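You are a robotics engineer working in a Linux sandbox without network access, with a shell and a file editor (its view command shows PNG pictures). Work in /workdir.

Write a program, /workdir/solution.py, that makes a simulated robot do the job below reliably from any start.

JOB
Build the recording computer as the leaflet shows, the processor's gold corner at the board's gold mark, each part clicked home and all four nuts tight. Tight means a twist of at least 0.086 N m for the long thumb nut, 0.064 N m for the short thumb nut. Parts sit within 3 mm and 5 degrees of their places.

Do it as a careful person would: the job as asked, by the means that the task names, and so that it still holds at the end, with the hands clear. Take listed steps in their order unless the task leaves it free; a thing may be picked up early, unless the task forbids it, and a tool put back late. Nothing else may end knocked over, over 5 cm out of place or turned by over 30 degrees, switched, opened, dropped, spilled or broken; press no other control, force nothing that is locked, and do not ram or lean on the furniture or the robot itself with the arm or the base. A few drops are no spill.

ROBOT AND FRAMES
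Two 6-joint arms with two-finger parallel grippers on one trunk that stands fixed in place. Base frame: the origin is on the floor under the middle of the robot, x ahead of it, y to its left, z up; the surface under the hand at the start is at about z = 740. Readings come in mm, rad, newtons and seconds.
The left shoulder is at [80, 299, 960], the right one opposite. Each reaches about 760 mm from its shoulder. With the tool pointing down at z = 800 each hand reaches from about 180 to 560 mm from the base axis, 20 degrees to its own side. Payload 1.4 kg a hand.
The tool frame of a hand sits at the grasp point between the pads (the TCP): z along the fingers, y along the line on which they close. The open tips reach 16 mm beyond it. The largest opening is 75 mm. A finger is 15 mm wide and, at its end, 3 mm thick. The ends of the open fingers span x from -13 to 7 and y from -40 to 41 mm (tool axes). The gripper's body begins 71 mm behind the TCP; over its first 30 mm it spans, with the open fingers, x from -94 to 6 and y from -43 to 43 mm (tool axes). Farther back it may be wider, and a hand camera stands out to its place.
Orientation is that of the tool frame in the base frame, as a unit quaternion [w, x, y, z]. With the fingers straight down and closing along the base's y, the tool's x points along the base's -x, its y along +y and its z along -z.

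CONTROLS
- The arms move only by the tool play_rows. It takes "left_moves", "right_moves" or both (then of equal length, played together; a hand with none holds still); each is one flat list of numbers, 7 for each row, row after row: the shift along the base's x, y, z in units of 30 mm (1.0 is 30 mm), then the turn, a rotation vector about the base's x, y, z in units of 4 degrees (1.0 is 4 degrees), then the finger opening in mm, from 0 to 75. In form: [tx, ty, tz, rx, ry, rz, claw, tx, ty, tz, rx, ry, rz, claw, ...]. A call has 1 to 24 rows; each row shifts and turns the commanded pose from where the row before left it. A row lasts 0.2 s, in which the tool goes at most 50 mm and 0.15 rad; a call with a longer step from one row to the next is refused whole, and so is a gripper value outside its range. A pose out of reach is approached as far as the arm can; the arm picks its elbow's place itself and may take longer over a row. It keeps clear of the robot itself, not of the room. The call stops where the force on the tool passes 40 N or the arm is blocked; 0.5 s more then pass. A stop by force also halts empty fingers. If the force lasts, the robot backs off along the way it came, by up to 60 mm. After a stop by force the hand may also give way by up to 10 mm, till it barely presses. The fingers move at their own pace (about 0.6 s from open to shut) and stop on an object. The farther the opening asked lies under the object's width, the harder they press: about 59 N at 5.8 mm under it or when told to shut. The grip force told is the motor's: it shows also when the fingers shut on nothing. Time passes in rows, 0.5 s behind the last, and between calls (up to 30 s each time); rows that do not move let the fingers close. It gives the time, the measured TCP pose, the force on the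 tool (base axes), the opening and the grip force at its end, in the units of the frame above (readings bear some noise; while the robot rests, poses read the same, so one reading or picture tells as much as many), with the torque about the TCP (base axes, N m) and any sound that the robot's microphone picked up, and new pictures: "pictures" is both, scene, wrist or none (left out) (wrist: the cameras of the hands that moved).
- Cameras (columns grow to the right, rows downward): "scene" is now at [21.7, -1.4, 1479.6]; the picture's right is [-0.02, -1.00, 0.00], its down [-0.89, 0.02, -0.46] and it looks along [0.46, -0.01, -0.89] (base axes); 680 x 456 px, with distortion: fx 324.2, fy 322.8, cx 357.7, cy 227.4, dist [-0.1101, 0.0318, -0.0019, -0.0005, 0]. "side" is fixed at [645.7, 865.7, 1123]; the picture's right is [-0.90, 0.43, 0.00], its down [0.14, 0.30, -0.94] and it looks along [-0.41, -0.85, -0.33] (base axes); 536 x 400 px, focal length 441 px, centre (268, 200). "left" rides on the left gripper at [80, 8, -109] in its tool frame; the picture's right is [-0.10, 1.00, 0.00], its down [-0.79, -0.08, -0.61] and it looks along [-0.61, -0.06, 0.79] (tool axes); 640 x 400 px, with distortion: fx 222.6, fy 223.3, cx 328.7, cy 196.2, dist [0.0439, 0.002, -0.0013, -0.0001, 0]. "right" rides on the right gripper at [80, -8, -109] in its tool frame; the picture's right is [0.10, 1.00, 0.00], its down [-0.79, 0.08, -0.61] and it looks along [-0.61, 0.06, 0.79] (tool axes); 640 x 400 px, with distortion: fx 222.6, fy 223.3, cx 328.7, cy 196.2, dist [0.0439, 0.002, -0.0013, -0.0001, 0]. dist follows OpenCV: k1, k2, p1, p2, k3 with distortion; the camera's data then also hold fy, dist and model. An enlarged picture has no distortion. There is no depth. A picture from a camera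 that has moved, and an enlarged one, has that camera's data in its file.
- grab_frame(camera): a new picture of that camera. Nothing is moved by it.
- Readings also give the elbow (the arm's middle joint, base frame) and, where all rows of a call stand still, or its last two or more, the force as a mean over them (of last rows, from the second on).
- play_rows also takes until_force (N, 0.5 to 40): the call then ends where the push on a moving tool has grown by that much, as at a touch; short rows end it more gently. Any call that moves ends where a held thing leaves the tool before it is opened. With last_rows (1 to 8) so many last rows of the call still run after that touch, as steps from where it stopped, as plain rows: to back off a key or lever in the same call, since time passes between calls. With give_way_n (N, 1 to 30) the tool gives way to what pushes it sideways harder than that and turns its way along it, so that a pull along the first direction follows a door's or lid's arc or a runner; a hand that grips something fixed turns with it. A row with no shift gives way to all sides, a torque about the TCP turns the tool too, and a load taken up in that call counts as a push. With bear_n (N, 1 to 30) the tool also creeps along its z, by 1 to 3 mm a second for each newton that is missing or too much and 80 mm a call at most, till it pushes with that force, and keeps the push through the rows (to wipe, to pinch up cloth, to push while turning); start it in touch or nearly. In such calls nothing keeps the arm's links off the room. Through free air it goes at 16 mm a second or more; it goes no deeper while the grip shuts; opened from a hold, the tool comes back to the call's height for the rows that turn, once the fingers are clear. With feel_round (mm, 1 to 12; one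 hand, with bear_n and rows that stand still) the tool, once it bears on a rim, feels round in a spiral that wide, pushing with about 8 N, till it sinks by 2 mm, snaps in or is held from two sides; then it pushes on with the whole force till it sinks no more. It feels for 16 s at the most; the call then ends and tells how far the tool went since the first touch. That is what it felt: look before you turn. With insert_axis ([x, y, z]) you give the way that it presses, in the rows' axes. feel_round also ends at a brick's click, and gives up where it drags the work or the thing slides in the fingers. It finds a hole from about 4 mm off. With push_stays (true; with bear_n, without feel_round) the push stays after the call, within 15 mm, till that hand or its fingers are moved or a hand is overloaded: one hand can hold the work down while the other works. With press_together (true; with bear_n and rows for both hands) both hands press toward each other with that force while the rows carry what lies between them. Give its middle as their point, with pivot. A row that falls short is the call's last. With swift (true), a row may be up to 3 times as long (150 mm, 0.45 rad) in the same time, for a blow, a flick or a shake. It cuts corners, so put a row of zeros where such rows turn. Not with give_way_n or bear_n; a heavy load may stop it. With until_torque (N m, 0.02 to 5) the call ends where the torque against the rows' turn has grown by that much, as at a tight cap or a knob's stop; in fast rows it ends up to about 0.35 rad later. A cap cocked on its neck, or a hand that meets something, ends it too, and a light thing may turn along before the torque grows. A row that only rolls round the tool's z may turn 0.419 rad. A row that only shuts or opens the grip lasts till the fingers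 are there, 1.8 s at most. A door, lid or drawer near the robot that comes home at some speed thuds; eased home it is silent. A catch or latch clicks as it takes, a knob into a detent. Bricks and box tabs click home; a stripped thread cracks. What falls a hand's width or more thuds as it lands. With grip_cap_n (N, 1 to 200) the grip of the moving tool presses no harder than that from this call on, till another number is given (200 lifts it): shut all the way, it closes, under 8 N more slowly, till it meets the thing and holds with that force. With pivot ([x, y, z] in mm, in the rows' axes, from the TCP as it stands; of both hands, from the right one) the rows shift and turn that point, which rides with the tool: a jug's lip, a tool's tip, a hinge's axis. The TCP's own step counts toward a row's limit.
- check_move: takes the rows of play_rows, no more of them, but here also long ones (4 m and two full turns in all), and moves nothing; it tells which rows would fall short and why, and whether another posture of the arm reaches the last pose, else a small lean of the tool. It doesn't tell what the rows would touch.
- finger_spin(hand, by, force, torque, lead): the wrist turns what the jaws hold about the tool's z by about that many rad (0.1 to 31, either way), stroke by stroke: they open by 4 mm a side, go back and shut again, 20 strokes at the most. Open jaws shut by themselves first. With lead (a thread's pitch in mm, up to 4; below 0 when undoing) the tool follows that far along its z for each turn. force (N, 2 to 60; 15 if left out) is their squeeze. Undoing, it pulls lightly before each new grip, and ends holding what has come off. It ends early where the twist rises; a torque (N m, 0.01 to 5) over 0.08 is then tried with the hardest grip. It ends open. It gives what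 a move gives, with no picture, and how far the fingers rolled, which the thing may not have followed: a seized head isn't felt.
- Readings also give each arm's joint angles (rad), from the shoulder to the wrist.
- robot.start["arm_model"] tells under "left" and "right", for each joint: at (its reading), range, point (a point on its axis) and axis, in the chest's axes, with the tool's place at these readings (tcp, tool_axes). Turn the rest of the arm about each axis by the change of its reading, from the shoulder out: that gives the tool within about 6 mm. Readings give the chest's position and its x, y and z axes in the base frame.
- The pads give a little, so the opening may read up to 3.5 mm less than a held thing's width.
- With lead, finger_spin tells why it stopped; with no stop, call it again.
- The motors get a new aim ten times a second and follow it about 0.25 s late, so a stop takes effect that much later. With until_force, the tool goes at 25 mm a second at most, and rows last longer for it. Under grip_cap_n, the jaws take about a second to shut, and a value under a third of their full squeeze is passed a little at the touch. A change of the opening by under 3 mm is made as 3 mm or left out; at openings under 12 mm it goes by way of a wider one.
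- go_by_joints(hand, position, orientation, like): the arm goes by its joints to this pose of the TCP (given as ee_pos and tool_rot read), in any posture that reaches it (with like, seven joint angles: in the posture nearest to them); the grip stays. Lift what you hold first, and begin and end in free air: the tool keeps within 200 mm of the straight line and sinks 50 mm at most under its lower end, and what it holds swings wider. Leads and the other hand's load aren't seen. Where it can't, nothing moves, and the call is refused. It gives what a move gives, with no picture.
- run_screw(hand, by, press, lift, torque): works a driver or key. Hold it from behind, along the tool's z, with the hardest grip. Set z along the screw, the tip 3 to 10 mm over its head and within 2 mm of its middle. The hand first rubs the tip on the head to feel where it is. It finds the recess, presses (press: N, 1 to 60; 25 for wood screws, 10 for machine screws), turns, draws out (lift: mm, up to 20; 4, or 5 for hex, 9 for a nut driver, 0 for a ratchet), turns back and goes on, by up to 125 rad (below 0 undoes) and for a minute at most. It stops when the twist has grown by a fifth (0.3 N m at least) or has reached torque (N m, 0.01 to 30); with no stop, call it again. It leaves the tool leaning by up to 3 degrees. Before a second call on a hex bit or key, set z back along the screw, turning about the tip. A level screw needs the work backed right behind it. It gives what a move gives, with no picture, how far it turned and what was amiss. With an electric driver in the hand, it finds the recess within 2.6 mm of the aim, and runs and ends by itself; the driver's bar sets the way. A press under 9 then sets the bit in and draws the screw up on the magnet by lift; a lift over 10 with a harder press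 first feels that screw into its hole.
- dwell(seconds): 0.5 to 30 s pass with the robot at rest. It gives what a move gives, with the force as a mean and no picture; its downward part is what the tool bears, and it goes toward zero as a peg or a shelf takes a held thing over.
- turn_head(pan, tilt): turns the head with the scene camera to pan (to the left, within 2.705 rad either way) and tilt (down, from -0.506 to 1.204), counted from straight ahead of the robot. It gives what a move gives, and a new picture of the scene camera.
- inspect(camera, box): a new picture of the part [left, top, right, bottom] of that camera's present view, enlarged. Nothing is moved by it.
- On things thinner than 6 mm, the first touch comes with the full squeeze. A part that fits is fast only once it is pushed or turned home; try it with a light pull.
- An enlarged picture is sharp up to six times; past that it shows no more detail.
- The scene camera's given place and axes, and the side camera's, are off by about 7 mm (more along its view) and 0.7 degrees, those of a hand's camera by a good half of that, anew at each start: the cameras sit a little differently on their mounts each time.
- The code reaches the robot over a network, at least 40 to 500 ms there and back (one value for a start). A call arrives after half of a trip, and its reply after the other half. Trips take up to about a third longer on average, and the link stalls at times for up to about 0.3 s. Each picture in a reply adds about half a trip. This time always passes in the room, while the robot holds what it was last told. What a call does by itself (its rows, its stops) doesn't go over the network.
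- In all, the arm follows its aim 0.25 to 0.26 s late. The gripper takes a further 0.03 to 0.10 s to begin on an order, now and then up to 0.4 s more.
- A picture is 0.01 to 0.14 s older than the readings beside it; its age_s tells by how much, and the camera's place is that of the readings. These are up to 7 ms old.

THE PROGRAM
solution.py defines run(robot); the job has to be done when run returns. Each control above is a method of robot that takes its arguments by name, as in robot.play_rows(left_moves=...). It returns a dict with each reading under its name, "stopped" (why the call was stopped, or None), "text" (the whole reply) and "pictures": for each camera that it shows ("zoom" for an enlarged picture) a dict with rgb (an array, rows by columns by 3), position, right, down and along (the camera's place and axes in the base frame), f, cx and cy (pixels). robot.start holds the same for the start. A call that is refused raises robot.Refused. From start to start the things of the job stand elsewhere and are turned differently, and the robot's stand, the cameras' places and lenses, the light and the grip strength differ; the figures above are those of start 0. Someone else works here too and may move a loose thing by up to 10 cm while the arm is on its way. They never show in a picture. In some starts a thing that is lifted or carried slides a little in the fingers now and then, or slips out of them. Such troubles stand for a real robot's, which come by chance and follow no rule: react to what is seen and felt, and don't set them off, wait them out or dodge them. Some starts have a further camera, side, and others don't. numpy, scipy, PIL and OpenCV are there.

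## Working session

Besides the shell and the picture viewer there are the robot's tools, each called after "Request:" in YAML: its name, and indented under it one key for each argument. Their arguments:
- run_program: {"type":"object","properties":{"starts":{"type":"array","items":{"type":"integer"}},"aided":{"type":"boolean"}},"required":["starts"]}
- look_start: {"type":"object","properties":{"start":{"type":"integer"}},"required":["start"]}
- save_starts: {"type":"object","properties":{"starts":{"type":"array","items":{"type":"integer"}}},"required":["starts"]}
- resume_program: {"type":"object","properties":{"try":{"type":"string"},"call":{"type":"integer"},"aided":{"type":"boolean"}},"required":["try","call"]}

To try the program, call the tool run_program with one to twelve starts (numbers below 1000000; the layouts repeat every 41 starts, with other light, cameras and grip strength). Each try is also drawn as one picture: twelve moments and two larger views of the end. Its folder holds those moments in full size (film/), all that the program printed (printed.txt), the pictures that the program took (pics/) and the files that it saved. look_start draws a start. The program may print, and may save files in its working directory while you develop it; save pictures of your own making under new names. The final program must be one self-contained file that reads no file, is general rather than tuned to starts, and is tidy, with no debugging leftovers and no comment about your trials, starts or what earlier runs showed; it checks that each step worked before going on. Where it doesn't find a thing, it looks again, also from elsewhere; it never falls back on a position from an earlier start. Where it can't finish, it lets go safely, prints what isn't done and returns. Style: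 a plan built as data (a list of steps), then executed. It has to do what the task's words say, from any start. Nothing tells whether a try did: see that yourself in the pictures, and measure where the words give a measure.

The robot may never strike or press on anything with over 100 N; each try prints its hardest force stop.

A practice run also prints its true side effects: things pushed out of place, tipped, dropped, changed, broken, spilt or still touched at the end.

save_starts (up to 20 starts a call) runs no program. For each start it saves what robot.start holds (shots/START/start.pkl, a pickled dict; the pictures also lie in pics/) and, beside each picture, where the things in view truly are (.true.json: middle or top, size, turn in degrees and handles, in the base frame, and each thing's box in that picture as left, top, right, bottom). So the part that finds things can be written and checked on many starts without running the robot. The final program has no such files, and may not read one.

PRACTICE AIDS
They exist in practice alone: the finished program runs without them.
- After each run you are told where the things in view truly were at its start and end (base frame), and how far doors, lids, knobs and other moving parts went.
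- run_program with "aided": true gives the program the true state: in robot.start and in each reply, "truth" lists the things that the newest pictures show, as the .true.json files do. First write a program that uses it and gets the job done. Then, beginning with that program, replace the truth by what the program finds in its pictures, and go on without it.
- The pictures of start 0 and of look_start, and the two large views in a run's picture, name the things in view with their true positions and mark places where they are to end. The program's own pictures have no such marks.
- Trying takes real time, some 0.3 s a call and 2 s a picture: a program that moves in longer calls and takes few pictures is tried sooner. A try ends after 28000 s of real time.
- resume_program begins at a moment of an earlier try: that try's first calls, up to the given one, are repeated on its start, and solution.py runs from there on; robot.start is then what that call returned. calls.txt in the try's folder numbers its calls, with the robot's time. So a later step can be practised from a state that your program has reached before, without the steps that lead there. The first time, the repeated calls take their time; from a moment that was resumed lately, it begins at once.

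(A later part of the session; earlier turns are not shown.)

```bash
cd /workdir; cat src/g_planning.py; cat exp/stick3.py
```

```text
from f_bench import *

HOVER = 30.0        # mm between a grasp and the pose from which it is approached
ROOMY = 30.0        # mm that a travelling hand keeps from all things
SURROUNDINGS = [(TABLE_TOP, np.eye(4)), (TRUNK, np.eye(4))]
MEETING_PLACES = np.array([axes(*R.T, place) for place in ((360, 0, 960), (430, 0, 940))
                           for R in Rotation.random(1500, random_state=0).as_matrix()])


# ---------------------------------------------------------------- planning who takes a part how

def opening_for(grasp, gap=4.0):
    return min(75.0, grasp.width + 2 * gap)


def free_spots(bench, thing):
    """Places with room for a thing, well within what surely is table."""
    grid = np.array(list(itertools.product(np.arange(220, 600, 20), np.arange(-460, 461, 20), [TABLE + 8])))
    free = np.min([(apply(inv(T), grid) @ planes[:, :3].T + planes[:, 3]).max(1)
                   for shape, T in bench.bodies(thing) for planes, _, _ in shape.solids], 0)
    good = bench.on_table(grid, 10) & (free > thing.kind.shape.ball()[1] + 18)
    chosen = set()
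    for aim in ((330, -330), (330, 330), (260, 0), (300, -150), (300, 150), (420, -250), (420, 250), (430, -400)):
        fault = norm(grid[good, :2] - aim, axis=1) - 2 * np.minimum(free[good], 90)
        chosen |= {tuple(grid[good][fault.argmin(), :2])} if good.any() else set()
    return sorted(chosen)


def viewpoint(bench, point, *but):
    """An arm and a pose from which its camera sees a point, or the things there, from close by; None if there is none."""
    options = [(arm, downward(yaw, tilt, point) @ shift(50, 0, -back), tilt + back / 400) for arm in bench.rig.arms
               for yaw in rad(np.arange(0, 360, 30)) for tilt in (0, 0.35, 0.7) for back in (125, 175)]
    options = [(fault - 3 * min(arm.calibration.room(T), 0.3), arm, T) for arm, T, fault in options if arm.calibration.room(T) > 0.08]
    obstacles, screens = bench.bodies() + SURROUNDINGS, SURROUNDINGS[1:] + (bench.bodies(*but) if but else [])
    return next(((arm, T) for _, arm, T in sorted(options, key=lambda option: option[0])
                 if clearance(arm.bodies(T, 75), obstacles, 25) > 20
                 and not hidden(screens, (T @ arm.mount)[:3, 3], np.array([point if but else point - 25 * X]))[0]), None)


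@dataclass(eq=False)
class Stance:
    """An arm with a grasp on a part that is in some place."""
    arm: Arm
    grasp: Grasp
    place: np.ndarray           # the part's pose
    likeness: np.ndarray        # the turn of the part in which the grasp is meant
    cost: float = 0.0
    in_air: bool = False

    @property
    def tool(self):
        return self.place @ self.likeness @ self.grasp.pose

    def away(self, mm):
        """The move by which the tool backs off on the way by which it comes and goes."""
        return shift(*mm * (-self.tool[:3, 2] if self.in_air else Z))


class Planner:
    """Finds stances that bring a part to its seat: take, put, and in between set down and take again, or hand over."""

    def __init__(self, bench, thing, seat, rise, spoiled=(), least=1.0):
        self.bench = bench
        self.thing = thing
        self.kind = thing.kind
        self.rise = rise
        self.spoiled = spoiled
        self.least = least          # the gap (mm) that the fingers have to keep
        self.obstacles = SURROUNDINGS + [other.body for other in bench.things if other is not thing and not (
            other.kind is PIN_BOARD and clearance([thing.body], [other.body], 0) < -4)]
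        self.holds = list(itertools.product(bench.rig.arms, self.kind.grasps))
        self.places = {"start": thing.pose[None], "seat": seat[None], "air": MEETING_PLACES, "table": self.spots()}
        self.costs = functools.cache(self.costs)
        self.checked = functools.cache(self.checked)
        self.tipped = functools.cache(self.tipped)
        self.link = functools.cache(self.link)

    def spots(self):
        """Poses in which the part may be set down."""
        rests = [rest for rest in self.kind.rests if rest.height == 0 and self.kind not in (MEMORY, DRIVE)
                 and (self.kind.folds == 0 or rest.down[2] < -0.99 or self.kind in (GRAPHICS, SOUND) and not rest.rare)]
        poses = [shift(*spot) @ self.kind.resting(rest, yaw) for spot in free_spots(self.bench, self.thing) for rest in rests
                 for yaw in rad(np.arange(0, 360 / ((self.kind.folds or 360) if abs(rest.down[2]) > 0.99 else 1), 30))]
        return np.array(poses).reshape(-1, 4, 4)

    def costs(self, hold, where):
        """What a hold costs in each place and likeness, going by reach and tilt alone."""
        arm, grasp = hold
        tools = self.places[where][:, None] @ (self.kind.likenesses[:1 if where == "air" else None] @ grasp.pose)
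        room = arm.calibration.room(tools)
        if where == "air":
            room = np.minimum(room, arm.calibration.room(tools @ shift(z=-1.5 * HOVER)))
            cost = 3 * np.maximum(0.5 - room, 0) + np.maximum(tools[..., 2, 2], 0)
        else:
            room = np.minimum(room, arm.calibration.room(shift(z=HOVER + self.rise * (where == "seat")) @ tools) + 0.02)
            tilt = np.arccos(np.clip(-tools[..., 2, 2], -1, 1))
            cost = 5 * np.maximum(0.2 - room, 0) + (0.7 if where != "seat" else 2.0 if self.kind.folds else 5.0) * tilt ** 2
            cost += 3 * abs(tools[..., 2, 1]) * (self.kind.folds == 0)
            low = (tools[..., 2, :3] @ np.vstack(PALM.corners).T).min(-1) + tools[..., 2, 3]
            room = np.where((tilt > 1.6) | (low < TABLE + 6), 0, room)
        return np.where(room > 0.04, cost, np.inf)

    def tightness(self, stance, rise=0.0, grace=0.0):
        """What the tight spots of a stance cost; infinite if the hand would keep less than the least gap."""
        gap, least = np.inf, self.least - grace
        for mm in (0, 0.5 * HOVER, HOVER + rise):
            bodies = stance.arm.bodies(stance.away(mm) @ stance.tool, opening_for(stance.grasp, 3))
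            gap = min(gap, clearance(bodies[:2], self.obstacles, 5) + (0.8 if mm == 0 else 0))
            gap = min(gap, (clearance(bodies[2:], self.obstacles, 10) - 1.5) / 1.7) if gap >= least else gap
            if gap < least or stance.in_air and clearance(bodies + [(self.kind.shape, stance.place)], self.obstacles, 30) < 30:
                return np.inf
        return 1.5 / max(gap, 1) - 0.3 + 2 * max(1 - gap, 0)

    def blindness(self, stance):
        """What it costs that other things hide the part from the hand's camera."""
        wire = self.kind.shape.wire
        points = apply(stance.place, wire[np.linspace(0, len(wire) - 1, 60).astype(int)])
        points = points[points[:, 2] >= np.median(points[:, 2]) - 1]
        eye = (stance.away(0.7 * HOVER) @ stance.tool @ stance.arm.mount)[:3, 3]
        return 12 * max(hidden(self.obstacles[1:], eye, points).mean() - 0.3, 0) ** 2 / 0.49

    def checked(self, hold, where, place, likeness):
        """The stance with all its costs, or None if it would touch something."""
        stance = Stance(*hold, self.places[where][place], self.kind.likenesses[likeness], in_air=where == "air")
        stance.cost = self.costs(hold, where)[place, likeness] + self.tightness(stance, self.rise * (where == "seat"))
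        stance.cost += self.blindness(stance) if where in ("start", "table") and stance.cost < np.inf else 0
        stance.cost += sum(3.0 for arm, T in self.spoiled if arm is stance.arm and max(apart(T, stance.tool)) < 12)
        return stance if stance.cost < np.inf else None

    def ends(self, where, holds):
        """The best stance of each hold at the start or the seat, cheapest first."""
        best = []
        for hold in holds:
            costs, stances = self.costs(hold, where)[0], []
            for likeness in np.argsort(costs)[:np.isfinite(costs).sum()]:
                if all(stance.cost > costs[likeness] + 0.1 for stance in stances):
                    stances += filter(None, [self.checked(hold, where, 0, likeness)])
            best += sorted(stances, key=lambda stance: stance.cost)[:1]
        return sorted(best, key=lambda stance: stance.cost + stance.grasp.cost)

    def set_down(self, giver, taker):
        """Stances in which one hold sets the part down and another takes it."""
        costs = [self.costs(hold, "table") for hold in (giver, taker)]
        total = costs[0].min(1, initial=np.inf) + costs[1].min(1, initial=np.inf)
        for place in np.argsort(total)[:min(8, np.isfinite(total).sum())]:
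            pair = [next(filter(None, (self.checked(hold, "table", place, likeness)
                                       for likeness in np.argsort(cost[place])[:4] if cost[place, likeness] < np.inf)), None)
                    for hold, cost in zip((giver, taker), costs)]
            if all(pair):
                return 2.0 + pair[0].cost + pair[1].cost, pair

    def tipped(self, hold):
        """A short nut may be let go tipped a little, and falls into its rest; so a hold may pass for these."""
        arm, grasp = hold
        turns = [about((0, 0, 12), turn(Y * rad(angle))) for angle in (-15, 15) if self.kind is SHORT_NUT]
        return [(arm, Grasp(grasp.pose @ T, grasp.width, grasp.cost)) for T in turns]

    def hand_over(self, giver, taker):
        """Stances in which one hand passes the part to the other."""
        options = []
        for likeness in self.kind.likenesses[::1 if self.kind.folds else 3]:
            hold = taker[0], Grasp(likeness @ taker[1].pose, taker[1].width, 0)
            hands = [hand_bodies(grasp.pose, opening_for(grasp, 6)) for _, grasp in (giver, hold)]
            gap = clearance([hands[0][2]], hands[1], 32) / 4
            gap = min(gap, clearance([hands[1][2]], hands[0][:2], 32) / 4) if gap > 3 else gap
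            gap = min(gap, clearance(hands[0][:2], hands[1][:2], 8)) if gap > 3 else gap
            if gap > 3:
                total = (self.costs(giver, "air") + self.costs(hold, "air"))[:, 0]
                for place in np.argsort(total)[:min(3, np.isfinite(total).sum())]:
                    pair = [self.checked(one, "air", place, 0) for one in (giver, hold)]
                    if all(pair) and clearance(*(s.arm.bodies(s.tool, 20)[2:] for s in pair), 20) > 12:
                        pair[1] = Stance(*taker, pair[1].place, likeness, pair[1].cost, True)
                        options.append((2.5 + 8 / gap + pair[0].cost + pair[1].cost, pair))
                        break
        return min(options, key=lambda option: option[0], default=None)

    def link(self, giver, taker):
        """The cheapest way, and its cost, for the part to pass from one hold to another."""
        options = [self.set_down(giver, taker)]
        options += [] if options[0] else [self.set_down(hold, taker) for hold in self.tipped(giver)]
        options += [self.hand_over(giver, taker)] if giver[0] is not taker[0] and self.kind is not SHORT_NUT else []
        return min(filter(None, options), key=lambda option: option[0], default=None)

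    def route(self, holder=None):
        """The cost and the stances, in pairs for taking the part and for putting it; no stances if there is no way."""
        if holder:
            hold = holder, Grasp(inv(holder.hold), holder.grasped[2] + 1, 0)
            firsts, lasts = [Stance(*hold, self.thing.pose, np.eye(4))], self.ends("seat", self.holds + [hold])
        else:
            firsts, lasts = self.ends("start", self.holds), self.ends("seat", self.holds)
        pairs = [(a.cost + a.grasp.cost + b.cost + 2 * b.grasp.cost, a, b) for a in firsts for b in lasts]
        pairs.sort(key=lambda entry: entry[0])
        cost, best = min(((cost, [a, b]) for cost, a, b in pairs if (a.arm, a.grasp) == (b.arm, b.grasp)),
                         key=lambda entry: entry[0], default=(np.inf, None))
        for count, (ends, a, b) in enumerate(pairs):
            if ends + 2.5 > cost or count > (300 if best else 1500):
                break
            link = self.link((a.arm, a.grasp), (b.arm, b.grasp))
            if link and ends + link[0] < cost:
                cost, best = ends + link[0], [a, *link[1], b]
        order = np.random.default_rng(0).random(len(self.holds)) + [grasp.cost for _, grasp in self.holds]
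        for (ends, a, b), k in itertools.product(pairs[:1] + pairs[1:60:12], np.argsort(order)):
            if ends + 7 > cost:
                break
            one = self.link((a.arm, a.grasp), self.holds[k])
            two = one and ends + one[0] + 3 < cost and self.link(self.holds[k], (b.arm, b.grasp))
            if two and ends + one[0] + two[0] < cost:
                cost, best = ends + one[0] + two[0], [a, *one[1], *two[1], b]
        return cost, best

    def stroke(self):
        """The stance from which a seated nut is best turned clockwise, and through what angle; None if there is none."""
        def longest(good):
            runs = [next(n for n in range(15) if n == 14 or not good((first - n) % 24)) for first in range(24)]
            return max(runs), int(np.argmax(runs))

        def roomy(hold):
            return hold[0].calibration.room(self.places["seat"] @ self.kind.likenesses @ hold[1].pose) > 0.1

        def worth(hold, run):
            return run - 3 * self.costs(hold, "seat")[0].min() - 10 * hold[1].cost - 5 * any(
                arm is hold[0] for arm, _ in self.spoiled)

        free = {hold: roomy(hold) & np.isfinite(self.costs(hold, "seat")[0]) for hold in self.holds}
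        bounds = {hold: longest(lambda k: free[hold][k])[0] for hold in self.holds}
        best = -np.inf, None
        for hold in sorted((hold for hold in bounds if bounds[hold] > 2), key=lambda hold: -worth(hold, bounds[hold])):
            if worth(hold, bounds[hold]) > best[0]:
                run, first = longest(lambda k: free[hold][k] and self.checked(hold, "seat", 0, k))
                if run > 2 and worth(hold, run) > best[0]:
                    best = worth(hold, run), (self.checked(hold, "seat", 0, first), rad(15) * (run - 1))
        return best[1]


# ---------------------------------------------------------------- planning the way of an arm

def find_way(arm, target, obstacles):
    """Joint angles along a way to the target that keeps more clear of all things the farther it is from its ends."""
    calibration, rng = arm.calibration, np.random.default_rng(0)
    first, last = calibration.q, calibration.joints(target)

    @functools.cache
    def place_and_gap(*q):
        T = calibration.true_pose(q=np.array(q))
        movers = arm.bodies(T) + ([(arm.held.kind.shape, T @ arm.hold)] if arm.held else [])
        gap = min(clearance(movers, obstacles + SURROUNDINGS[1:], ROOMY), 0.4 * clearance(movers, SURROUNDINGS[:1], ROOMY / 0.4))
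        return T[:3, 3], min(gap, 3 * fold(arm.side, np.array(q), T))

    def clear(q, roomy, rate):
        place, gap = place_and_gap(*q)
        ends = [place_and_gap(*end) for end in (first, last)]
        return gap >= min(roomy, *(min(0.7 * room, room) - 0.5 + rate * norm((place - end) * (1, 1, 0.15)) for end, room in ends))

    def stretch(a, b):
        count = max(1, math.ceil((abs(b - a) @ (450, 450, 350, 250, 200, 120)) / 45))
        return [a + (b - a) * k / count for k in range(1, count + 1)]

    def slowed(way):
        """The way with more steps where it is narrow."""
        counts = [1 + int(min(place_and_gap(*a)[1], place_and_gap(*b)[1]) < 16) for a, b in zip(way, way[1:])]
        return [a + (b - a) * (k + 1) / count for a, b, count in zip(way, way[1:], counts) for k in range(count)]

    backed = [T for end in (arm.pose, target) for mm in (40, 90, 150) for T in (shift(z=mm) @ end, end @ shift(z=-mm))]
    backed = [calibration.joints(T) for T in backed if calibration.room(T) > 0.02]
    for width, *need in ((0, ROOMY, 0.2), (0.2, ROOMY, 0.2), (0, 20, 0.1), (0.35, 20, 0.1), (0.2, 12, 0.05), (0.5, 12, 0.05), (0.3, 8, 0)):
        candidates = backed + [first + (last - first) * rng.random() + width * (rng.normal(size=6) - (0, 1, 0, 0, 0, 0))
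                               for _ in range(30 if width else 0)]
        nodes = [first, last] + [q for q in candidates if room_of(q) > 0.02 and tool_pose(arm.side, q)[0, 3] > 150 and clear(q, *need)]
        lengths = norm((np.array(nodes)[:, None] - nodes) * (3, 3, 2, 1, 1, 0.5), axis=2) + 0.2
        for _ in range(100):
            total, after = dijkstra(lengths, indices=1, return_predecessors=True)
            if np.isinf(total[0]):
                break
            chain = [0]
            while chain[-1] != 1:
                chain.append(after[chain[-1]])
            legs = list(zip(chain, chain[1:]))
            blocked = next(((a, b) for a, b in legs if not all(clear(q, *need) for q in stretch(nodes[a], nodes[b])[:-1])), None)
            if not blocked:
                return slowed([first] + [q for a, b in legs for q in stretch(nodes[a], nodes[b])])
            lengths[blocked] = lengths[blocked[::-1]] = np.inf
    raise Trouble(f"there is no clear way for the {arm.hand} arm")
import sys,os,copy; sys.path.insert(0,'/workdir/src')
from i_job import *
def trial(w,arm,G,seat):
    H=inv(arm.hold); thing=arm.held
    def P(dx=0,dy=0,h=0): return G@shift(dx,dy,h)@H
    def ends(T):
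        c=apply(T,[(0,66.7,0),(0,-66.7,0)]); return 'x %+.1f %+.1f y %+.1f h %.1f %.1f'%(c[0,0],c[1,0],c[:,1].mean(),c[0,2],c[1,2])
    def see():
        cal=copy.deepcopy(arm.calibration)
        try:
            pictures,frame=w.bench.views(arm,thing.surround(8))
            pose,share=recognise(pictures,thing.kind.shape,arm.pose@arm.hold,w.bench.bodies(thing),spread(1,1.5))
            for p in pictures: SHOT(p,[],'raw')
            txt='seen %.2f %s roll %.1f'%(share,ends(inv(frame@seat)@pose),np.degrees(step_to(np.eye(4),inv(frame@seat)@pose)[1]))
        except Trouble as t: txt=str(t)
        arm.calibration=cal; arm.update()
        w.bench.head_view(w.bench.frame.surround(0)); tr=w.rig.robot.truth
        f=[t for t in tr if 'frame' in t['name']]; m=[t for t in tr if 'memory' in t['name']]
        if f and m:
            m=min(m,key=lambda t:norm(np.array(t['centre'])-thing.middle)); txt+=' TRUE %s y%s t%s'%(m['centre'],m['yaw'],m['tilt'])
        LOG('      ',txt,'@',w.rig.robot.n)
    def log(tag):
        R=G[:3,:3].T; F=R@arm.read('force'); T=R@arm.read('wrist_torque')
        LOG('  st %-6s %s F %+.0f %+.0f %+.0f T %+.2f'%(tag,ends(inv(G)@arm.pose@arm.hold),*F,T[0]),w.rig.sounds)
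    ax,ay=G[:3,0],G[:3,1]
    def play(tag,rows):
        r=arm.play([arm.command_for(T,fx*ax+fy*ay-fz*Z) for T,fx,fy,fz in rows]); return log(tag+('STOP' if r['stopped'] else ''))
    def ramp(A,B,n): return [nudged(A,step_to(A,B)*(k+1)/n) for k in range(n)]
    log('over'); see()
    play('down',[(T,0,0,0) for T in ramp(P(h=9),P(h=4),3)]); see()
    for fz in (3,6,9,13,17,21,25,29):
        a=min(0.5*fz,4)
        play('f%d'%fz,[(P(h=max(4-fz/6,2)),a*i,a*j,fz) for i,j in ((1,0),(1,0),(-1,0),(-1,0),(0,1),(0,1),(0,-1),(0,-1),(0,0))])
        if 'snap' in w.rig.sounds or fz in (6,13,29): see()
        if 'snap' in w.rig.sounds: break
    arm.play([arm.command_for(P(h=0.5 if 'snap' in w.rig.sounds else 3),-fz*k*Z) for k in (1,0.7,0.4,0.15,0)])
def run(robot):
    w,_=RESUME(robot,lambda spy: Worker(spy,[s.kind for s in PLAN]),PLAN); n=int(os.getcwd().split('start')[-1])
    w.prepare()
    left=[s for s in PLAN if s.kind is MEMORY]; count=0
    for i in range(4):
        step=next_step(w,left); left.remove(step)
        try:
            LOG('=====',step.name); arm,seat=w.fetch(step); thing=arm.held
            for k in range(3):
                G=w.align(arm,seat,step.rise); w.rig.sounds=''
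                trial(w,arm,G,seat); LOG('RESULT',k,'tilt %.0f'%np.degrees(np.arccos(-arm.pose[2,2])),w.rig.sounds); count+=1
                if 'snap' in w.rig.sounds: break
                w.move(arm,shift(z=step.rise+12)@G@inv(arm.hold),4); arm.grasped=arm.hold,1.0,arm.grasped[2]
            else:
                return
            w.let_go(arm,15,shift(z=HOVER)); thing.seat,thing.pose=seat,w.bench.frame.pose@seat
            w.bench.follow_frame(); w.confirm(arm,thing,step)
            if count>3: return
        except Trouble as t:
            LOG('TROUBLE',t); w.recover(t)
            if w.bench.holder(): return
```

```bash
cd /workdir; cat src/c_vision.py
```

```text
from b_models import *


# ---------------------------------------------------------------- pictures

def camera_pose(shot):
    told = axes(*unit(np.array([shot["right"], shot["down"], shot["along"]], float)))
    return at(turn(turn_of(told)), shot["position"])


class Picture:
    """An undistorted picture, the pose of the camera that took it, and the bodies that stood in its way."""

    def __init__(self, rgb, f, centre, pose, screens=()):
        self.rgb = rgb
        self.f = f
        self.centre = np.array(centre, float)
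        self.pose = pose
        self.screens = list(screens)
        self.size = np.array(rgb.shape[1::-1])
        self.cache = {}

    def cut(self, points, grain=0.0):
        """The part that shows these points, made no finer than a grain in mm; None if they are out of sight."""
        if apply(inv(self.pose), points)[:, 2].min() < 10:
            return self
        pixels = self.project(points)
        low, high = (np.clip(p, 0, self.size).astype(int) for p in (pixels.min(0), pixels.max(0)))
        if (high - low).min() < 12:
            return None
        rgb = self.rgb[low[1]:high[1], low[0]:high[0]]
        scale = min(1.0, self.grain(points).mean() / max(grain, 1e-6))
        if scale < 1:
            rgb = cv2.resize(rgb, None, fx=scale, fy=scale, interpolation=cv2.INTER_AREA)
        return Picture(rgb, self.f * scale, (self.centre - low + 0.5) * scale - 0.5, self.pose, self.screens)

    def from_above(self, xs, ys, z, cell):
        """The picture as it would be with the camera turned straight down, showing a rectangle at height z."""
        size = int((xs[1] - xs[0]) / cell), int((ys[1] - ys[0]) / cell)
        part = self.cut(np.array(list(itertools.product(xs, ys, [z]))), 0.7 * cell)
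        if part is None:
            return None
        laid, valid = part.plan_view(shift(xs[0], ys[1], z) @ np.diag([cell, -cell, 1, 1]), size)
        centre = (self.eye[0] - xs[0]) / cell, (ys[1] - self.eye[1]) / cell
        view = Picture(laid, (self.eye[2] - z) / cell, centre, axes(X, -Y, -Z, self.eye), self.screens)
        view.valid = cv2.erode(valid, np.ones((5, 5)))
        return view

    def free_of(self, bodies, margin=0):
        """A mask of the pixels where none of the bodies shows."""
        mask = np.zeros(self.size[::-1], np.uint8)
        for shape, T in bodies:
            for corners in shape.corners:
                points = apply(T, corners)
                if apply(inv(self.pose), points)[:, 2].min() > 5:
                    cv2.fillConvexPoly(mask, cv2.convexHull(self.project(points).astype(np.int32)), 1)
        return 1 - cv2.dilate(mask, np.ones((2 * margin + 1,) * 2))

    @property
    def eye(self):
        return self.pose[:3, 3]

    def project(self, points):
        p = apply(inv(self.pose), points)
        return self.f * p[..., :2] / np.maximum(p[..., 2:], 1.0) + self.centre

    def rays(self, pixels):
        p = (np.asarray(pixels, float) - self.centre) / self.f
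        return np.concatenate([p, np.ones_like(p[..., :1])], -1) @ self.pose[:3, :3].T

    def on_level(self, pixels, z):
        way = self.rays(pixels)
        return self.eye + way * (z - self.eye[2]) / way[..., 2:]

    def inside(self, pixels, border=3):
        return ((pixels > border) & (pixels < self.size - 1 - border)).all(-1)

    def grain(self, points):
        """Millimetres per pixel at these points."""
        return np.maximum(apply(inv(self.pose), points)[..., 2], 1.0) / self.f

    def slopes(self, points):
        """How the pixels of points move as the points move: n x 2 x 3."""
        p = apply(inv(self.pose), points)
        R = self.pose[:3, :3].T
        return (R[None, :2] - (p[:, :2] / p[:, 2:])[:, :, None] * R[None, 2:]) * (self.f / p[:, 2])[:, None, None]

    def smooth(self, sigma=0.7):
        if sigma not in self.cache:
            self.cache[sigma] = cv2.GaussianBlur(self.rgb.astype(np.float32), (0, 0), sigma)
        return self.cache[sigma]

    def plan_view(self, grid, size, image=None):
        """The picture laid on a plane; grid takes (column, row, 0) to the world. Also gives where it is valid."""
        K = np.array([[self.f, 0, self.centre[0]], [0, self.f, self.centre[1]], [0, 0, 1]])
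        H = K @ (inv(self.pose) @ grid)[:3, [0, 1, 3]]
        laid = cv2.warpPerspective(self.rgb if image is None else image, H, size, borderMode=cv2.BORDER_REPLICATE,
                                   flags=cv2.INTER_LINEAR | cv2.WARP_INVERSE_MAP)
        full = np.pad(np.ones(self.size[::-1] - 4, np.uint8), 2)
        valid = cv2.warpPerspective(full, H, size, flags=cv2.INTER_NEAREST | cv2.WARP_INVERSE_MAP)
        ahead = H[2, 0] * np.arange(size[0]) + H[2, 1] * np.arange(size[1])[:, None] + H[2, 2] > 1
        return laid, valid & ahead


def mosaic(tiles):
    """One picture from overlapping enlargements by the same camera."""
    f = np.median([tile.f for tile in tiles])
    spans = np.array([(np.array([[0, 0], tile.size]) - tile.centre) * f / tile.f for tile in tiles])
    low = spans.min((0, 1))
    whole = np.zeros(tuple((spans.max((0, 1)) - low)[::-1].astype(int) + 2) + (3,), np.uint8)
    filled = np.zeros(whole.shape[:2], np.uint8)
    for tile, span in zip(tiles, spans):
        (left, top), (right, bottom) = (span - low).astype(int) + [[2], [-2]]
        scale = f / tile.f
        A = np.c_[scale * np.eye(2), -scale * tile.centre - low - (left, top)]
        laid = cv2.warpAffine(tile.rgb, A, (right - left, bottom - top), flags=cv2.INTER_CUBIC)
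        depth = cv2.distanceTransform(np.pad(np.ones(laid.shape[:2], np.uint8), 1), cv2.DIST_L1, 3)[1:-1, 1:-1]
        area = slice(top, bottom), slice(left, right)
        whole[area] = cv2.blendLinear(laid, whole[area], depth, filled[area].astype(np.float32))
        filled[area] = np.maximum(filled[area], np.minimum(depth, 255))
    return Picture(whole, f, -low, tiles[0].pose)


def sample(image, pixels):
    shape = pixels.shape[:-1]
    pixels = pixels.reshape(-1, 2).astype(np.float32)
    count = len(pixels)
    pixels = np.pad(pixels, ((0, 256 - count % 256), (0, 0))).reshape(-1, 256, 2)
    values = cv2.remap(image, pixels, None, cv2.INTER_LINEAR, borderMode=cv2.BORDER_REPLICATE)
    return values.reshape((-1,) + image.shape[2:])[:count].reshape(shape + image.shape[2:])


def rigid_slopes(points, pivot):
    """How points move with a small turn about a pivot and a small shift: n x 3 x 6."""
    arms = points - pivot
    return np.concatenate([np.stack([np.cross(a, arms) for a in (X, Y, Z)], -1),
                           np.broadcast_to(np.eye(3), (len(points), 3, 3))], -1)


def spread(degrees, mm):
    """Information matrix of a pose that is known this well in each axis."""
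    return np.diag(np.r_[rad(np.ones(3) * degrees), np.ones(3) * mm] ** -2.0)


def spread_in(frame, pose, degrees, mm):
    """Information matrix of a pose that is known this well about the axes and at the origin of a frame."""
    R = frame[:3, :3].T
    A = np.vstack([np.c_[R, 0 * R], R @ rigid_slopes(frame[None, :3, 3], pose[:3, 3])[0]])
    return A.T @ spread(degrees, mm) @ A


# ---------------------------------------------------------------- texture charts, by which a camera finds its pose

def texture(rgb, sigma):
    grey = np.log(rgb.astype(np.float32).mean(2) + 12)
    fine = cv2.GaussianBlur(grey, (0, 0), sigma) - cv2.GaussianBlur(grey, (0, 0), 3.5 * sigma)
    return fine / np.sqrt(cv2.GaussianBlur(fine * fine, (0, 0), 6 * sigma) + 1e-5)


class Chart:
    """The texture of a flat surface, laid out from pictures of known pose."""

    def __init__(self, pictures, frame, xs, ys, z, cell, patch):
        self.frame = frame
        self.cell = cell
        self.half = int(patch / cell / 2)
        self.grid = shift(xs[0], ys[0], z) @ np.diag([cell, cell, 1, 1])
        self.size = int((xs[1] - xs[0]) / cell), int((ys[1] - ys[0]) / cell)
        total = np.zeros(self.size[::-1] + (4,), np.float32)
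        for picture in pictures:
            laid, valid = picture.plan_view(frame @ self.grid, self.size)
            weight = cv2.distanceTransform(np.pad(valid, 1), cv2.DIST_L2, 3)[1:-1, 1:-1, None] ** 2
            total += np.dstack([laid, valid]) * weight
        self.rgb = total[..., :3] / (total[..., 3:] + 1e-6)
        self.valid = (total[..., 3] > 0).astype(np.uint8)
        self.texture = texture(self.rgb, 1.2)

    def forget(self, picture, bodies):
        """Blanks what the bodies covered in a picture."""
        free = picture.free_of(bodies, 2)
        self.valid &= picture.plan_view(self.frame @ self.grid, self.size, free)[0]

    def points(self, cells):
        cells = np.asarray(cells, float)
        return apply(self.frame @ self.grid, np.concatenate([cells, 0 * cells[..., :1]], -1))

    def cells(self, points):
        return apply(np.linalg.inv(self.frame @ self.grid), points)[..., :2]

    def patches(self, picture, bodies, most):
        """Middles of patches of the chart that the picture should show freely and sharply."""
        h = self.half
        cells = np.mgrid[h:self.size[0] - h:h, h:self.size[1] - h:h].reshape(2, -1).T
        cells = cells[cv2.blur(self.valid.astype(np.float32), (2 * h + 1, 2 * h + 1))[cells[:, 1], cells[:, 0]] > 0.9]
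        middles = self.points(cells)
        sight = middles - picture.eye
        coarse = picture.grain(middles) * norm(sight, axis=1) / np.maximum(-sight[:, 2], 1)
        cells = cells[picture.inside(picture.project(middles)) & (coarse < 4.0 * self.cell)]
        probes = self.points(cells[:, None] + 0.8 * h * np.array(list(itertools.product((-1, 0, 1), repeat=2))))
        free = picture.inside(picture.project(probes), 0).all(1)
        cells, probes = cells[free], probes[free]
        covered = hidden(bodies + picture.screens, picture.eye, probes.reshape(-1, 3) + 0.3 * Z).reshape(-1, 9)
        cells = cells[covered.sum(1) <= 1]
        return cells[np.random.default_rng(0).permutation(len(cells))[:most]]

    def matches(self, picture, cells, reach):
        """For each patch that is found: its point, its pixel and the weights of its two directions."""
        h, r = self.half, int(reach / self.cell) + 2
        if not len(cells):
            return []
        low = cells.min(0) - h - r - 8
        size = tuple(int(v) for v in cells.max(0) + h + r + 9 - low)
        finest = np.percentile(picture.grain(self.points(cells)), 30)
        source = picture.smooth(round(max(0.3, 0.4 * self.cell / finest), 1))
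        seen = texture(picture.plan_view(self.frame @ self.grid @ shift(*low), size, source)[0], 1.2)
        found = []
        for cell in cells:
            (x, y), (u, v) = cell, cell - low
            score = cv2.matchTemplate(seen[v - h - r:v + h + r + 1, u - h - r:u + h + r + 1],
                                      self.texture[y - h:y + h + 1, x - h:x + h + 1], cv2.TM_CCOEFF_NORMED)
            _, best, _, (i, j) = cv2.minMaxLoc(score)
            if best < 0.5 or min(i, j) == 0 or max(i, j) == 2 * r:
                continue
            s = score[j - 1:j + 2, i - 1:i + 2]
            twist = (s[0, 2] + s[2, 0] - s[0, 0] - s[2, 2]) / 4
            bend = np.array([[2 * best - s[1, 0] - s[1, 2], twist], [twist, 2 * best - s[0, 1] - s[2, 1]]])
            firm, ways = np.linalg.eigh(bend)
            firm = np.maximum(firm, 1e-3)
            offset = ways @ (ways.T @ [s[1, 2] - s[1, 0], s[2, 1] - s[0, 1]] / 2 / firm)
            place = self.points(cell + [i - r, j - r] + np.clip(offset, -1, 1))
            weights = (ways * np.sqrt(firm / (1.05 - best))).T @ self.frame[:2, :2].T / self.cell
            found.append((self.points(cell), picture.project(place), 3.0 * weights))
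        return found


def locate(picture, charts, bodies, reach, degrees, mm):
    """Corrects the picture's pose by the charts. Gives the number of agreeing patches and the pose's covariance."""
    guess, prior = picture.pose, spread(degrees, mm)
    agreeing, information = 0, prior
    while True:
        found = [m for chart in charts for m in chart.matches(picture, chart.patches(picture, bodies, 160), reach)]
        if len(found) < 6:
            picture.pose = guess
            return 0, np.linalg.inv(prior)
        points, pixels, weights = (np.array(column) for column in zip(*found))

        def misfit():
            seen = picture.on_level(pixels, points[:, 2:])
            way = (seen - picture.eye) / (seen - picture.eye)[:, 2:]
            J = rigid_slopes(seen, picture.eye)
            return np.einsum("nij,nj->ni", weights, (points - seen)[:, :2]), weights @ (J - way[:, :, None] * J[:, 2:])[:, :2]

        if reach > 4:
            miss, J = misfit()
            picks = np.random.default_rng(0).integers(len(points), size=(400, 4))
            A, b = J[picks].reshape(-1, 8, 6), miss[picks].reshape(-1, 8, 1)
            steps = np.linalg.solve(A.transpose(0, 2, 1) @ A + prior, A.transpose(0, 2, 1) @ b)[..., 0]
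            votes = np.exp(-((miss - np.einsum("nij,kj->kni", J, steps)) ** 2).sum(2) / 30).sum(1)
            picture.pose = nudged(picture.pose, steps[votes.argmax()])
        for scale in (5, 3, 2, 1.5, 1.5, 1.5):
            miss, J = misfit()
            trust = 1 / (1 + (miss ** 2).sum(1) / scale ** 2) ** 2
            information = np.einsum("n,nij,nik->jk", trust, J, J) + prior
            pull = np.einsum("n,nij,ni->j", trust, J, miss) + prior @ step_to(picture.pose, guess)
            picture.pose = nudged(picture.pose, np.linalg.solve(information, pull))
        agreeing = int((trust > 0.25).sum())
        if reach <= 3:
            return agreeing, np.linalg.inv(information)
        reach = 3 if reach <= 12 else 8


# ---------------------------------------------------------------- fitting shapes to the edges in pictures

def contrast(change, level):
    """Strength of a change of colour; a change of hue counts more than one of light."""
    change = change / (level + 20)
    light = change.mean(-1, keepdims=True)
    return np.sqrt(light[..., 0] ** 2 + 4 * ((change - light) ** 2).sum(-1))


def visible_edges(picture, shape, pose, bodies):
    """Indices into the shape's outline, points, directions and weights of the edges that the picture should show."""
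    rows = shape.outline(apply(inv(pose), picture.eye))
    points, tangents = apply(pose, rows[:, :3]), rows[:, 3:6] @ pose[:3, :3].T
    keep = np.flatnonzero(picture.inside(picture.project(points))
                          & (abs((tangents * unit(points - picture.eye)).sum(1)) < 0.95))
    keep = keep[~hidden([(shape, pose)], picture.eye, points[keep])]
    keep = keep[~hidden(bodies, picture.eye, points[keep])]
    keep = keep[~hidden(picture.screens, picture.eye, points[keep], 0.5)]
    return keep, points[keep], tangents[keep], rows[keep, 7]


def edge_offsets(picture, points, tangents, reach):
    """For each edge point: the way across it, how far off (mm) the likeliest edge in the picture lies, how clear it is."""
    grain = picture.grain(points)
    slopes = picture.slopes(points)
    along = unit(np.einsum("nij,nj->ni", slopes, tangents))
    across = along[:, ::-1] * [-1, 1]
    span = np.clip(reach / grain, 2.0, 40.0)
    steps = np.linspace(-1, 1, 25 if span.max() < 10 else 61)
    gap = (span * (steps[1] - steps[0]))[:, None]
    pixels = picture.project(points)[:, None] + across[:, None] * (span[:, None] * steps)[..., None]
    image = picture.smooth()
    before, after = (sum(sample(image, pixels + (0.7 * s * across + t * along)[:, None]) for t in (-2, 0, 2)) / 3
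                     for s in (-1, 1))
    strength = contrast(after - before, (before + after).mean(1, keepdims=True) / 2)
    left, middle, right = strength[:, :-2], strength[:, 1:-1], strength[:, 2:]
    clear = middle ** 2 / (middle ** 2 + 0.07 ** 2) * ((middle >= left) & (middle >= right))
    best = (clear * middle ** 0.3 * np.exp(-1.2 * steps[1:-1] ** 2)).argmax(1)[:, None]
    left, middle, right, clear = (np.take_along_axis(a, best, 1) for a in (left, middle, right, clear))
    fine = np.clip((right - left) / (2 * np.maximum(2 * middle - left - right, 1e-6)), -1, 1)
    offsets = (span[:, None] * steps[best + 1] + fine * gap)[:, 0]
    return np.einsum("ni,nij->nj", across, slopes) * grain[:, None], offsets * grain, clear[:, 0]


def fit(shape, pose, pictures, bodies, prior, reaches=(3, 1.5, 0.8), guess=None):
    """Moves a shape onto its edges. Gives the pose, the share of its edges that were found, and the information."""
    guess = pose if guess is None else guess
    share, information = 0.0, prior
    for reach in reaches:
        seen = [(p, *visible_edges(p, shape, pose, bodies)[1:]) for p in pictures]
        seen = [(p, apply(inv(pose), points), tangents, weights) for p, points, tangents, weights in seen if len(points) > 3]
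        if not seen:
            return pose, 0.0, prior
        for _ in range(3):
            columns = []
            for picture, local, tangents, weights in seen:
                points = apply(pose, local)
                ways, offsets, clear = edge_offsets(picture, points, tangents, reach)
                J = np.einsum("ni,nij->nj", ways, rigid_slopes(points, pose[:3, 3]))
                columns.append((J, offsets, clear, weights, picture.grain(points) + 0.15))
            J, offsets, clear, weights, grain = (np.concatenate(c) for c in zip(*columns))
            step = np.zeros(6)
            for scale in (0.8, 0.5, 0.3, 0.3):
                scale = np.maximum(scale * reach, 0.7 * grain)
                trust = weights * clear / (1 + ((offsets - J @ step) / scale) ** 2) ** 2 / (grain + 0.3 * scale) ** 2
                information = J.T @ (J * trust[:, None]) + prior
                step = np.linalg.solve(information, J.T @ (trust * offsets) + prior @ step_to(pose, guess))
            pose = nudged(pose, step)
            share = (weights * clear * np.exp(-((offsets - J @ step) / (1.3 * grain)) ** 2)).sum() / weights.sum()
    return pose, share, information


# ---------------------------------------------------------------- searching for shapes

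HUES = {"red": (-8, 26, 0.35), "orange": (-53, 15, 0.5), "gold": (-82, 16, 0.5), "green": (186, 28, 0.17),
        "blue": (130, 26, 0.38), "purple": (67, 25, 0.35)}


def chroma(rgb):
    light = np.log(rgb.astype(np.float32) + 4)
    return light[..., ::2] - light[..., 1:2]


def likeness(rgb, wood, colour):
    """From 0 to 1: how much each pixel has a colour, given the chroma of the wood as this camera sees it."""
    a, b = np.moveaxis(chroma(rgb) - np.float32(wood), -1, 0)
    if colour == "grey":
        return np.clip((0.77 * b - 0.64 * a - 0.07) / 0.1, 0, 1) * np.clip((0.3 - np.hypot(a + 0.2, b - 0.25)) / 0.08, 0, 1)
    hue, width, least = HUES[colour]
    off = abs((np.degrees(np.arctan2(b - 0.14, a + 0.12)) - hue + 180) % 360 - 180)
    return np.clip((width - off) / 5 + 0.5, 0, 1) * np.clip((np.hypot(a + 0.12, b - 0.14) - least) / 0.1, 0, 1)


def edge_field(picture, blur):
    """At each pixel, how clearly an edge runs nearby, as a vector at twice the edge's angle."""
    image = picture.smooth(0.8)
    level = image.mean(2, keepdims=True) + 20
    changes = [cv2.Sobel(image, -1, dx, 1 - dx) / level / 4 for dx in (1, 0)]
    gx, gy = (np.dstack([g.mean(2), 2 * (g - g.mean(2, keepdims=True))]) for g in changes)
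    xx, yy, xy = (gx * gx).sum(2), (gy * gy).sum(2), (gx * gy).sum(2)
    field = np.dstack([yy - xx, -2 * xy]) / (xx + yy + 0.13 ** 2)[..., None]
    field = cv2.GaussianBlur(field, (0, 0), blur) * max(1.0, 1.1 * blur)
    return field / np.maximum(norm(field, axis=2, keepdims=True), 1)


def hunt(picture, wood, shape, poses, radius, cell, bodies):
    """Slides the shape, in each of the poses, over the table by up to a radius. Gives (score, pose), best first."""
    middle, size = shape.ball()
    x, y, z = apply(poses[0], middle)
    half = int(size * norm(picture.eye - (x, y, z)) / (picture.eye[2] - z) / cell) + 3
    reach = (half + 0.5) * cell + radius
    view = picture.from_above(pm(reach, x), pm(reach, y), z, cell)
    if view is None:
        return []
    layers = np.dstack([edge_field(view, 1.0)] + [likeness(view.smooth(), wood, colour) for colour in shape.spots])
    layers = (layers * (view.valid * view.free_of(bodies + view.screens))[..., None]).astype(np.float32)
    corner = view.project([x, y, z]) - half
    found = []
    for pose in poses:
        stamp = np.zeros((2 * half + 1, 2 * half + 1, layers.shape[2]), np.float32)

        def mark(points, layer, values):
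            u, v = np.clip(np.round(view.project(points) - corner), 0, 2 * half).astype(int).T
            np.add.at(stamp, (v, u, layer), values)

        eye = apply(inv(pose), view.eye)
        rows = shape.outline(eye)
        rows = rows[~shape.hides(eye, rows[:, :3])]
        points = apply(pose, rows[:, :3])
        along = unit(view.project(points + rows[:, 3:6] @ pose[:3, :3].T) - view.project(points))
        weights = rows[:, 6] / rows[:, 6].sum()
        mark(points, 0, weights * (along[:, 0] ** 2 - along[:, 1] ** 2))
        mark(points, 1, weights * 2 * along[:, 0] * along[:, 1])
        for layer, spots in enumerate(shape.spots.values(), 2):
            spots = spots[~shape.hides(eye, spots)]
            mark(apply(pose, spots), layer, 0.5 / len(shape.spots) / max(len(spots), 1))
        _, score, _, place = cv2.minMaxLoc(cv2.matchTemplate(layers, stamp, cv2.TM_CCORR))
        found.append((score, shift(*(place - corner) * [cell, -cell]) @ pose))
    return sorted(found, key=lambda entry: -entry[0])


def recognise(pictures, shape, pose, bodies, prior):
    """Tries many poses that the prior allows and fits the likeliest. Gives the best and the share of its edges found."""
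    steps = np.random.default_rng(0).normal(size=(4000, 6)) @ np.linalg.cholesky(np.linalg.inv(prior)).T
    turns = Rotation.from_rotvec(steps[:, :3]).as_matrix().transpose(0, 2, 1)
    scores, tracks = np.zeros(len(steps)), []
    for picture in pictures:
        _, points, tangents, weights = visible_edges(picture, shape, pose, bodies)
        if len(points) < 8:
            continue
        along = unit(np.einsum("nij,nj->ni", picture.slopes(points), tangents))
        stamp = np.c_[along[:, 0] ** 2 - along[:, 1] ** 2, 2 * along[:, 0] * along[:, 1]] * weights[:, None]
        skip = 1 + len(points) // 160
        grain = picture.grain(points).mean()
        field = edge_field(picture, round(max(0.5 / grain, 1.0), 1))
        pixels = np.concatenate([picture.project((points[::skip] - pose[:3, 3]) @ turns[k] + pose[:3, 3] + steps[k, None, 3:])
                                 .astype(np.float32) for k in np.split(np.arange(len(steps)), 8)])
        scores += skip * (sample(field, pixels) * stamp[::skip]).sum((1, 2))
        tracks.append(pixels[:, ::4] * np.float32(grain))
    if not tracks:
        return pose, 0.0
    tries, tracks = [], np.concatenate(tracks, 1)
    for _ in range(4):
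        best = scores.argmax()
        tries.append(fit(shape, nudged(pose, steps[best]), pictures, bodies, prior, (1.6, 0.8), pose)[:2])
        scores[abs(tracks - tracks[best]).max((1, 2)) < 1.5] = -np.inf
    return max(tries, key=lambda entry: entry[1] - 0.004 * step_to(pose, entry[0]) @ prior @ step_to(pose, entry[0]))


def colour_share(picture, wood, shape, pose, bodies):
    """How well the picture shows the shape's colours where they should be."""
    shares = []
    for colour, spots in shape.spots.items():
        points = apply(pose, spots)
        points = points[picture.inside(picture.project(points))]
        points = points[~hidden([(shape, pose)] + bodies + picture.screens, picture.eye, points)]
        if len(points) > 2:
            shares.append(likeness(sample(picture.smooth(), picture.project(points)), wood, colour).mean())
    return np.mean(shares) if shares else 0.5
```

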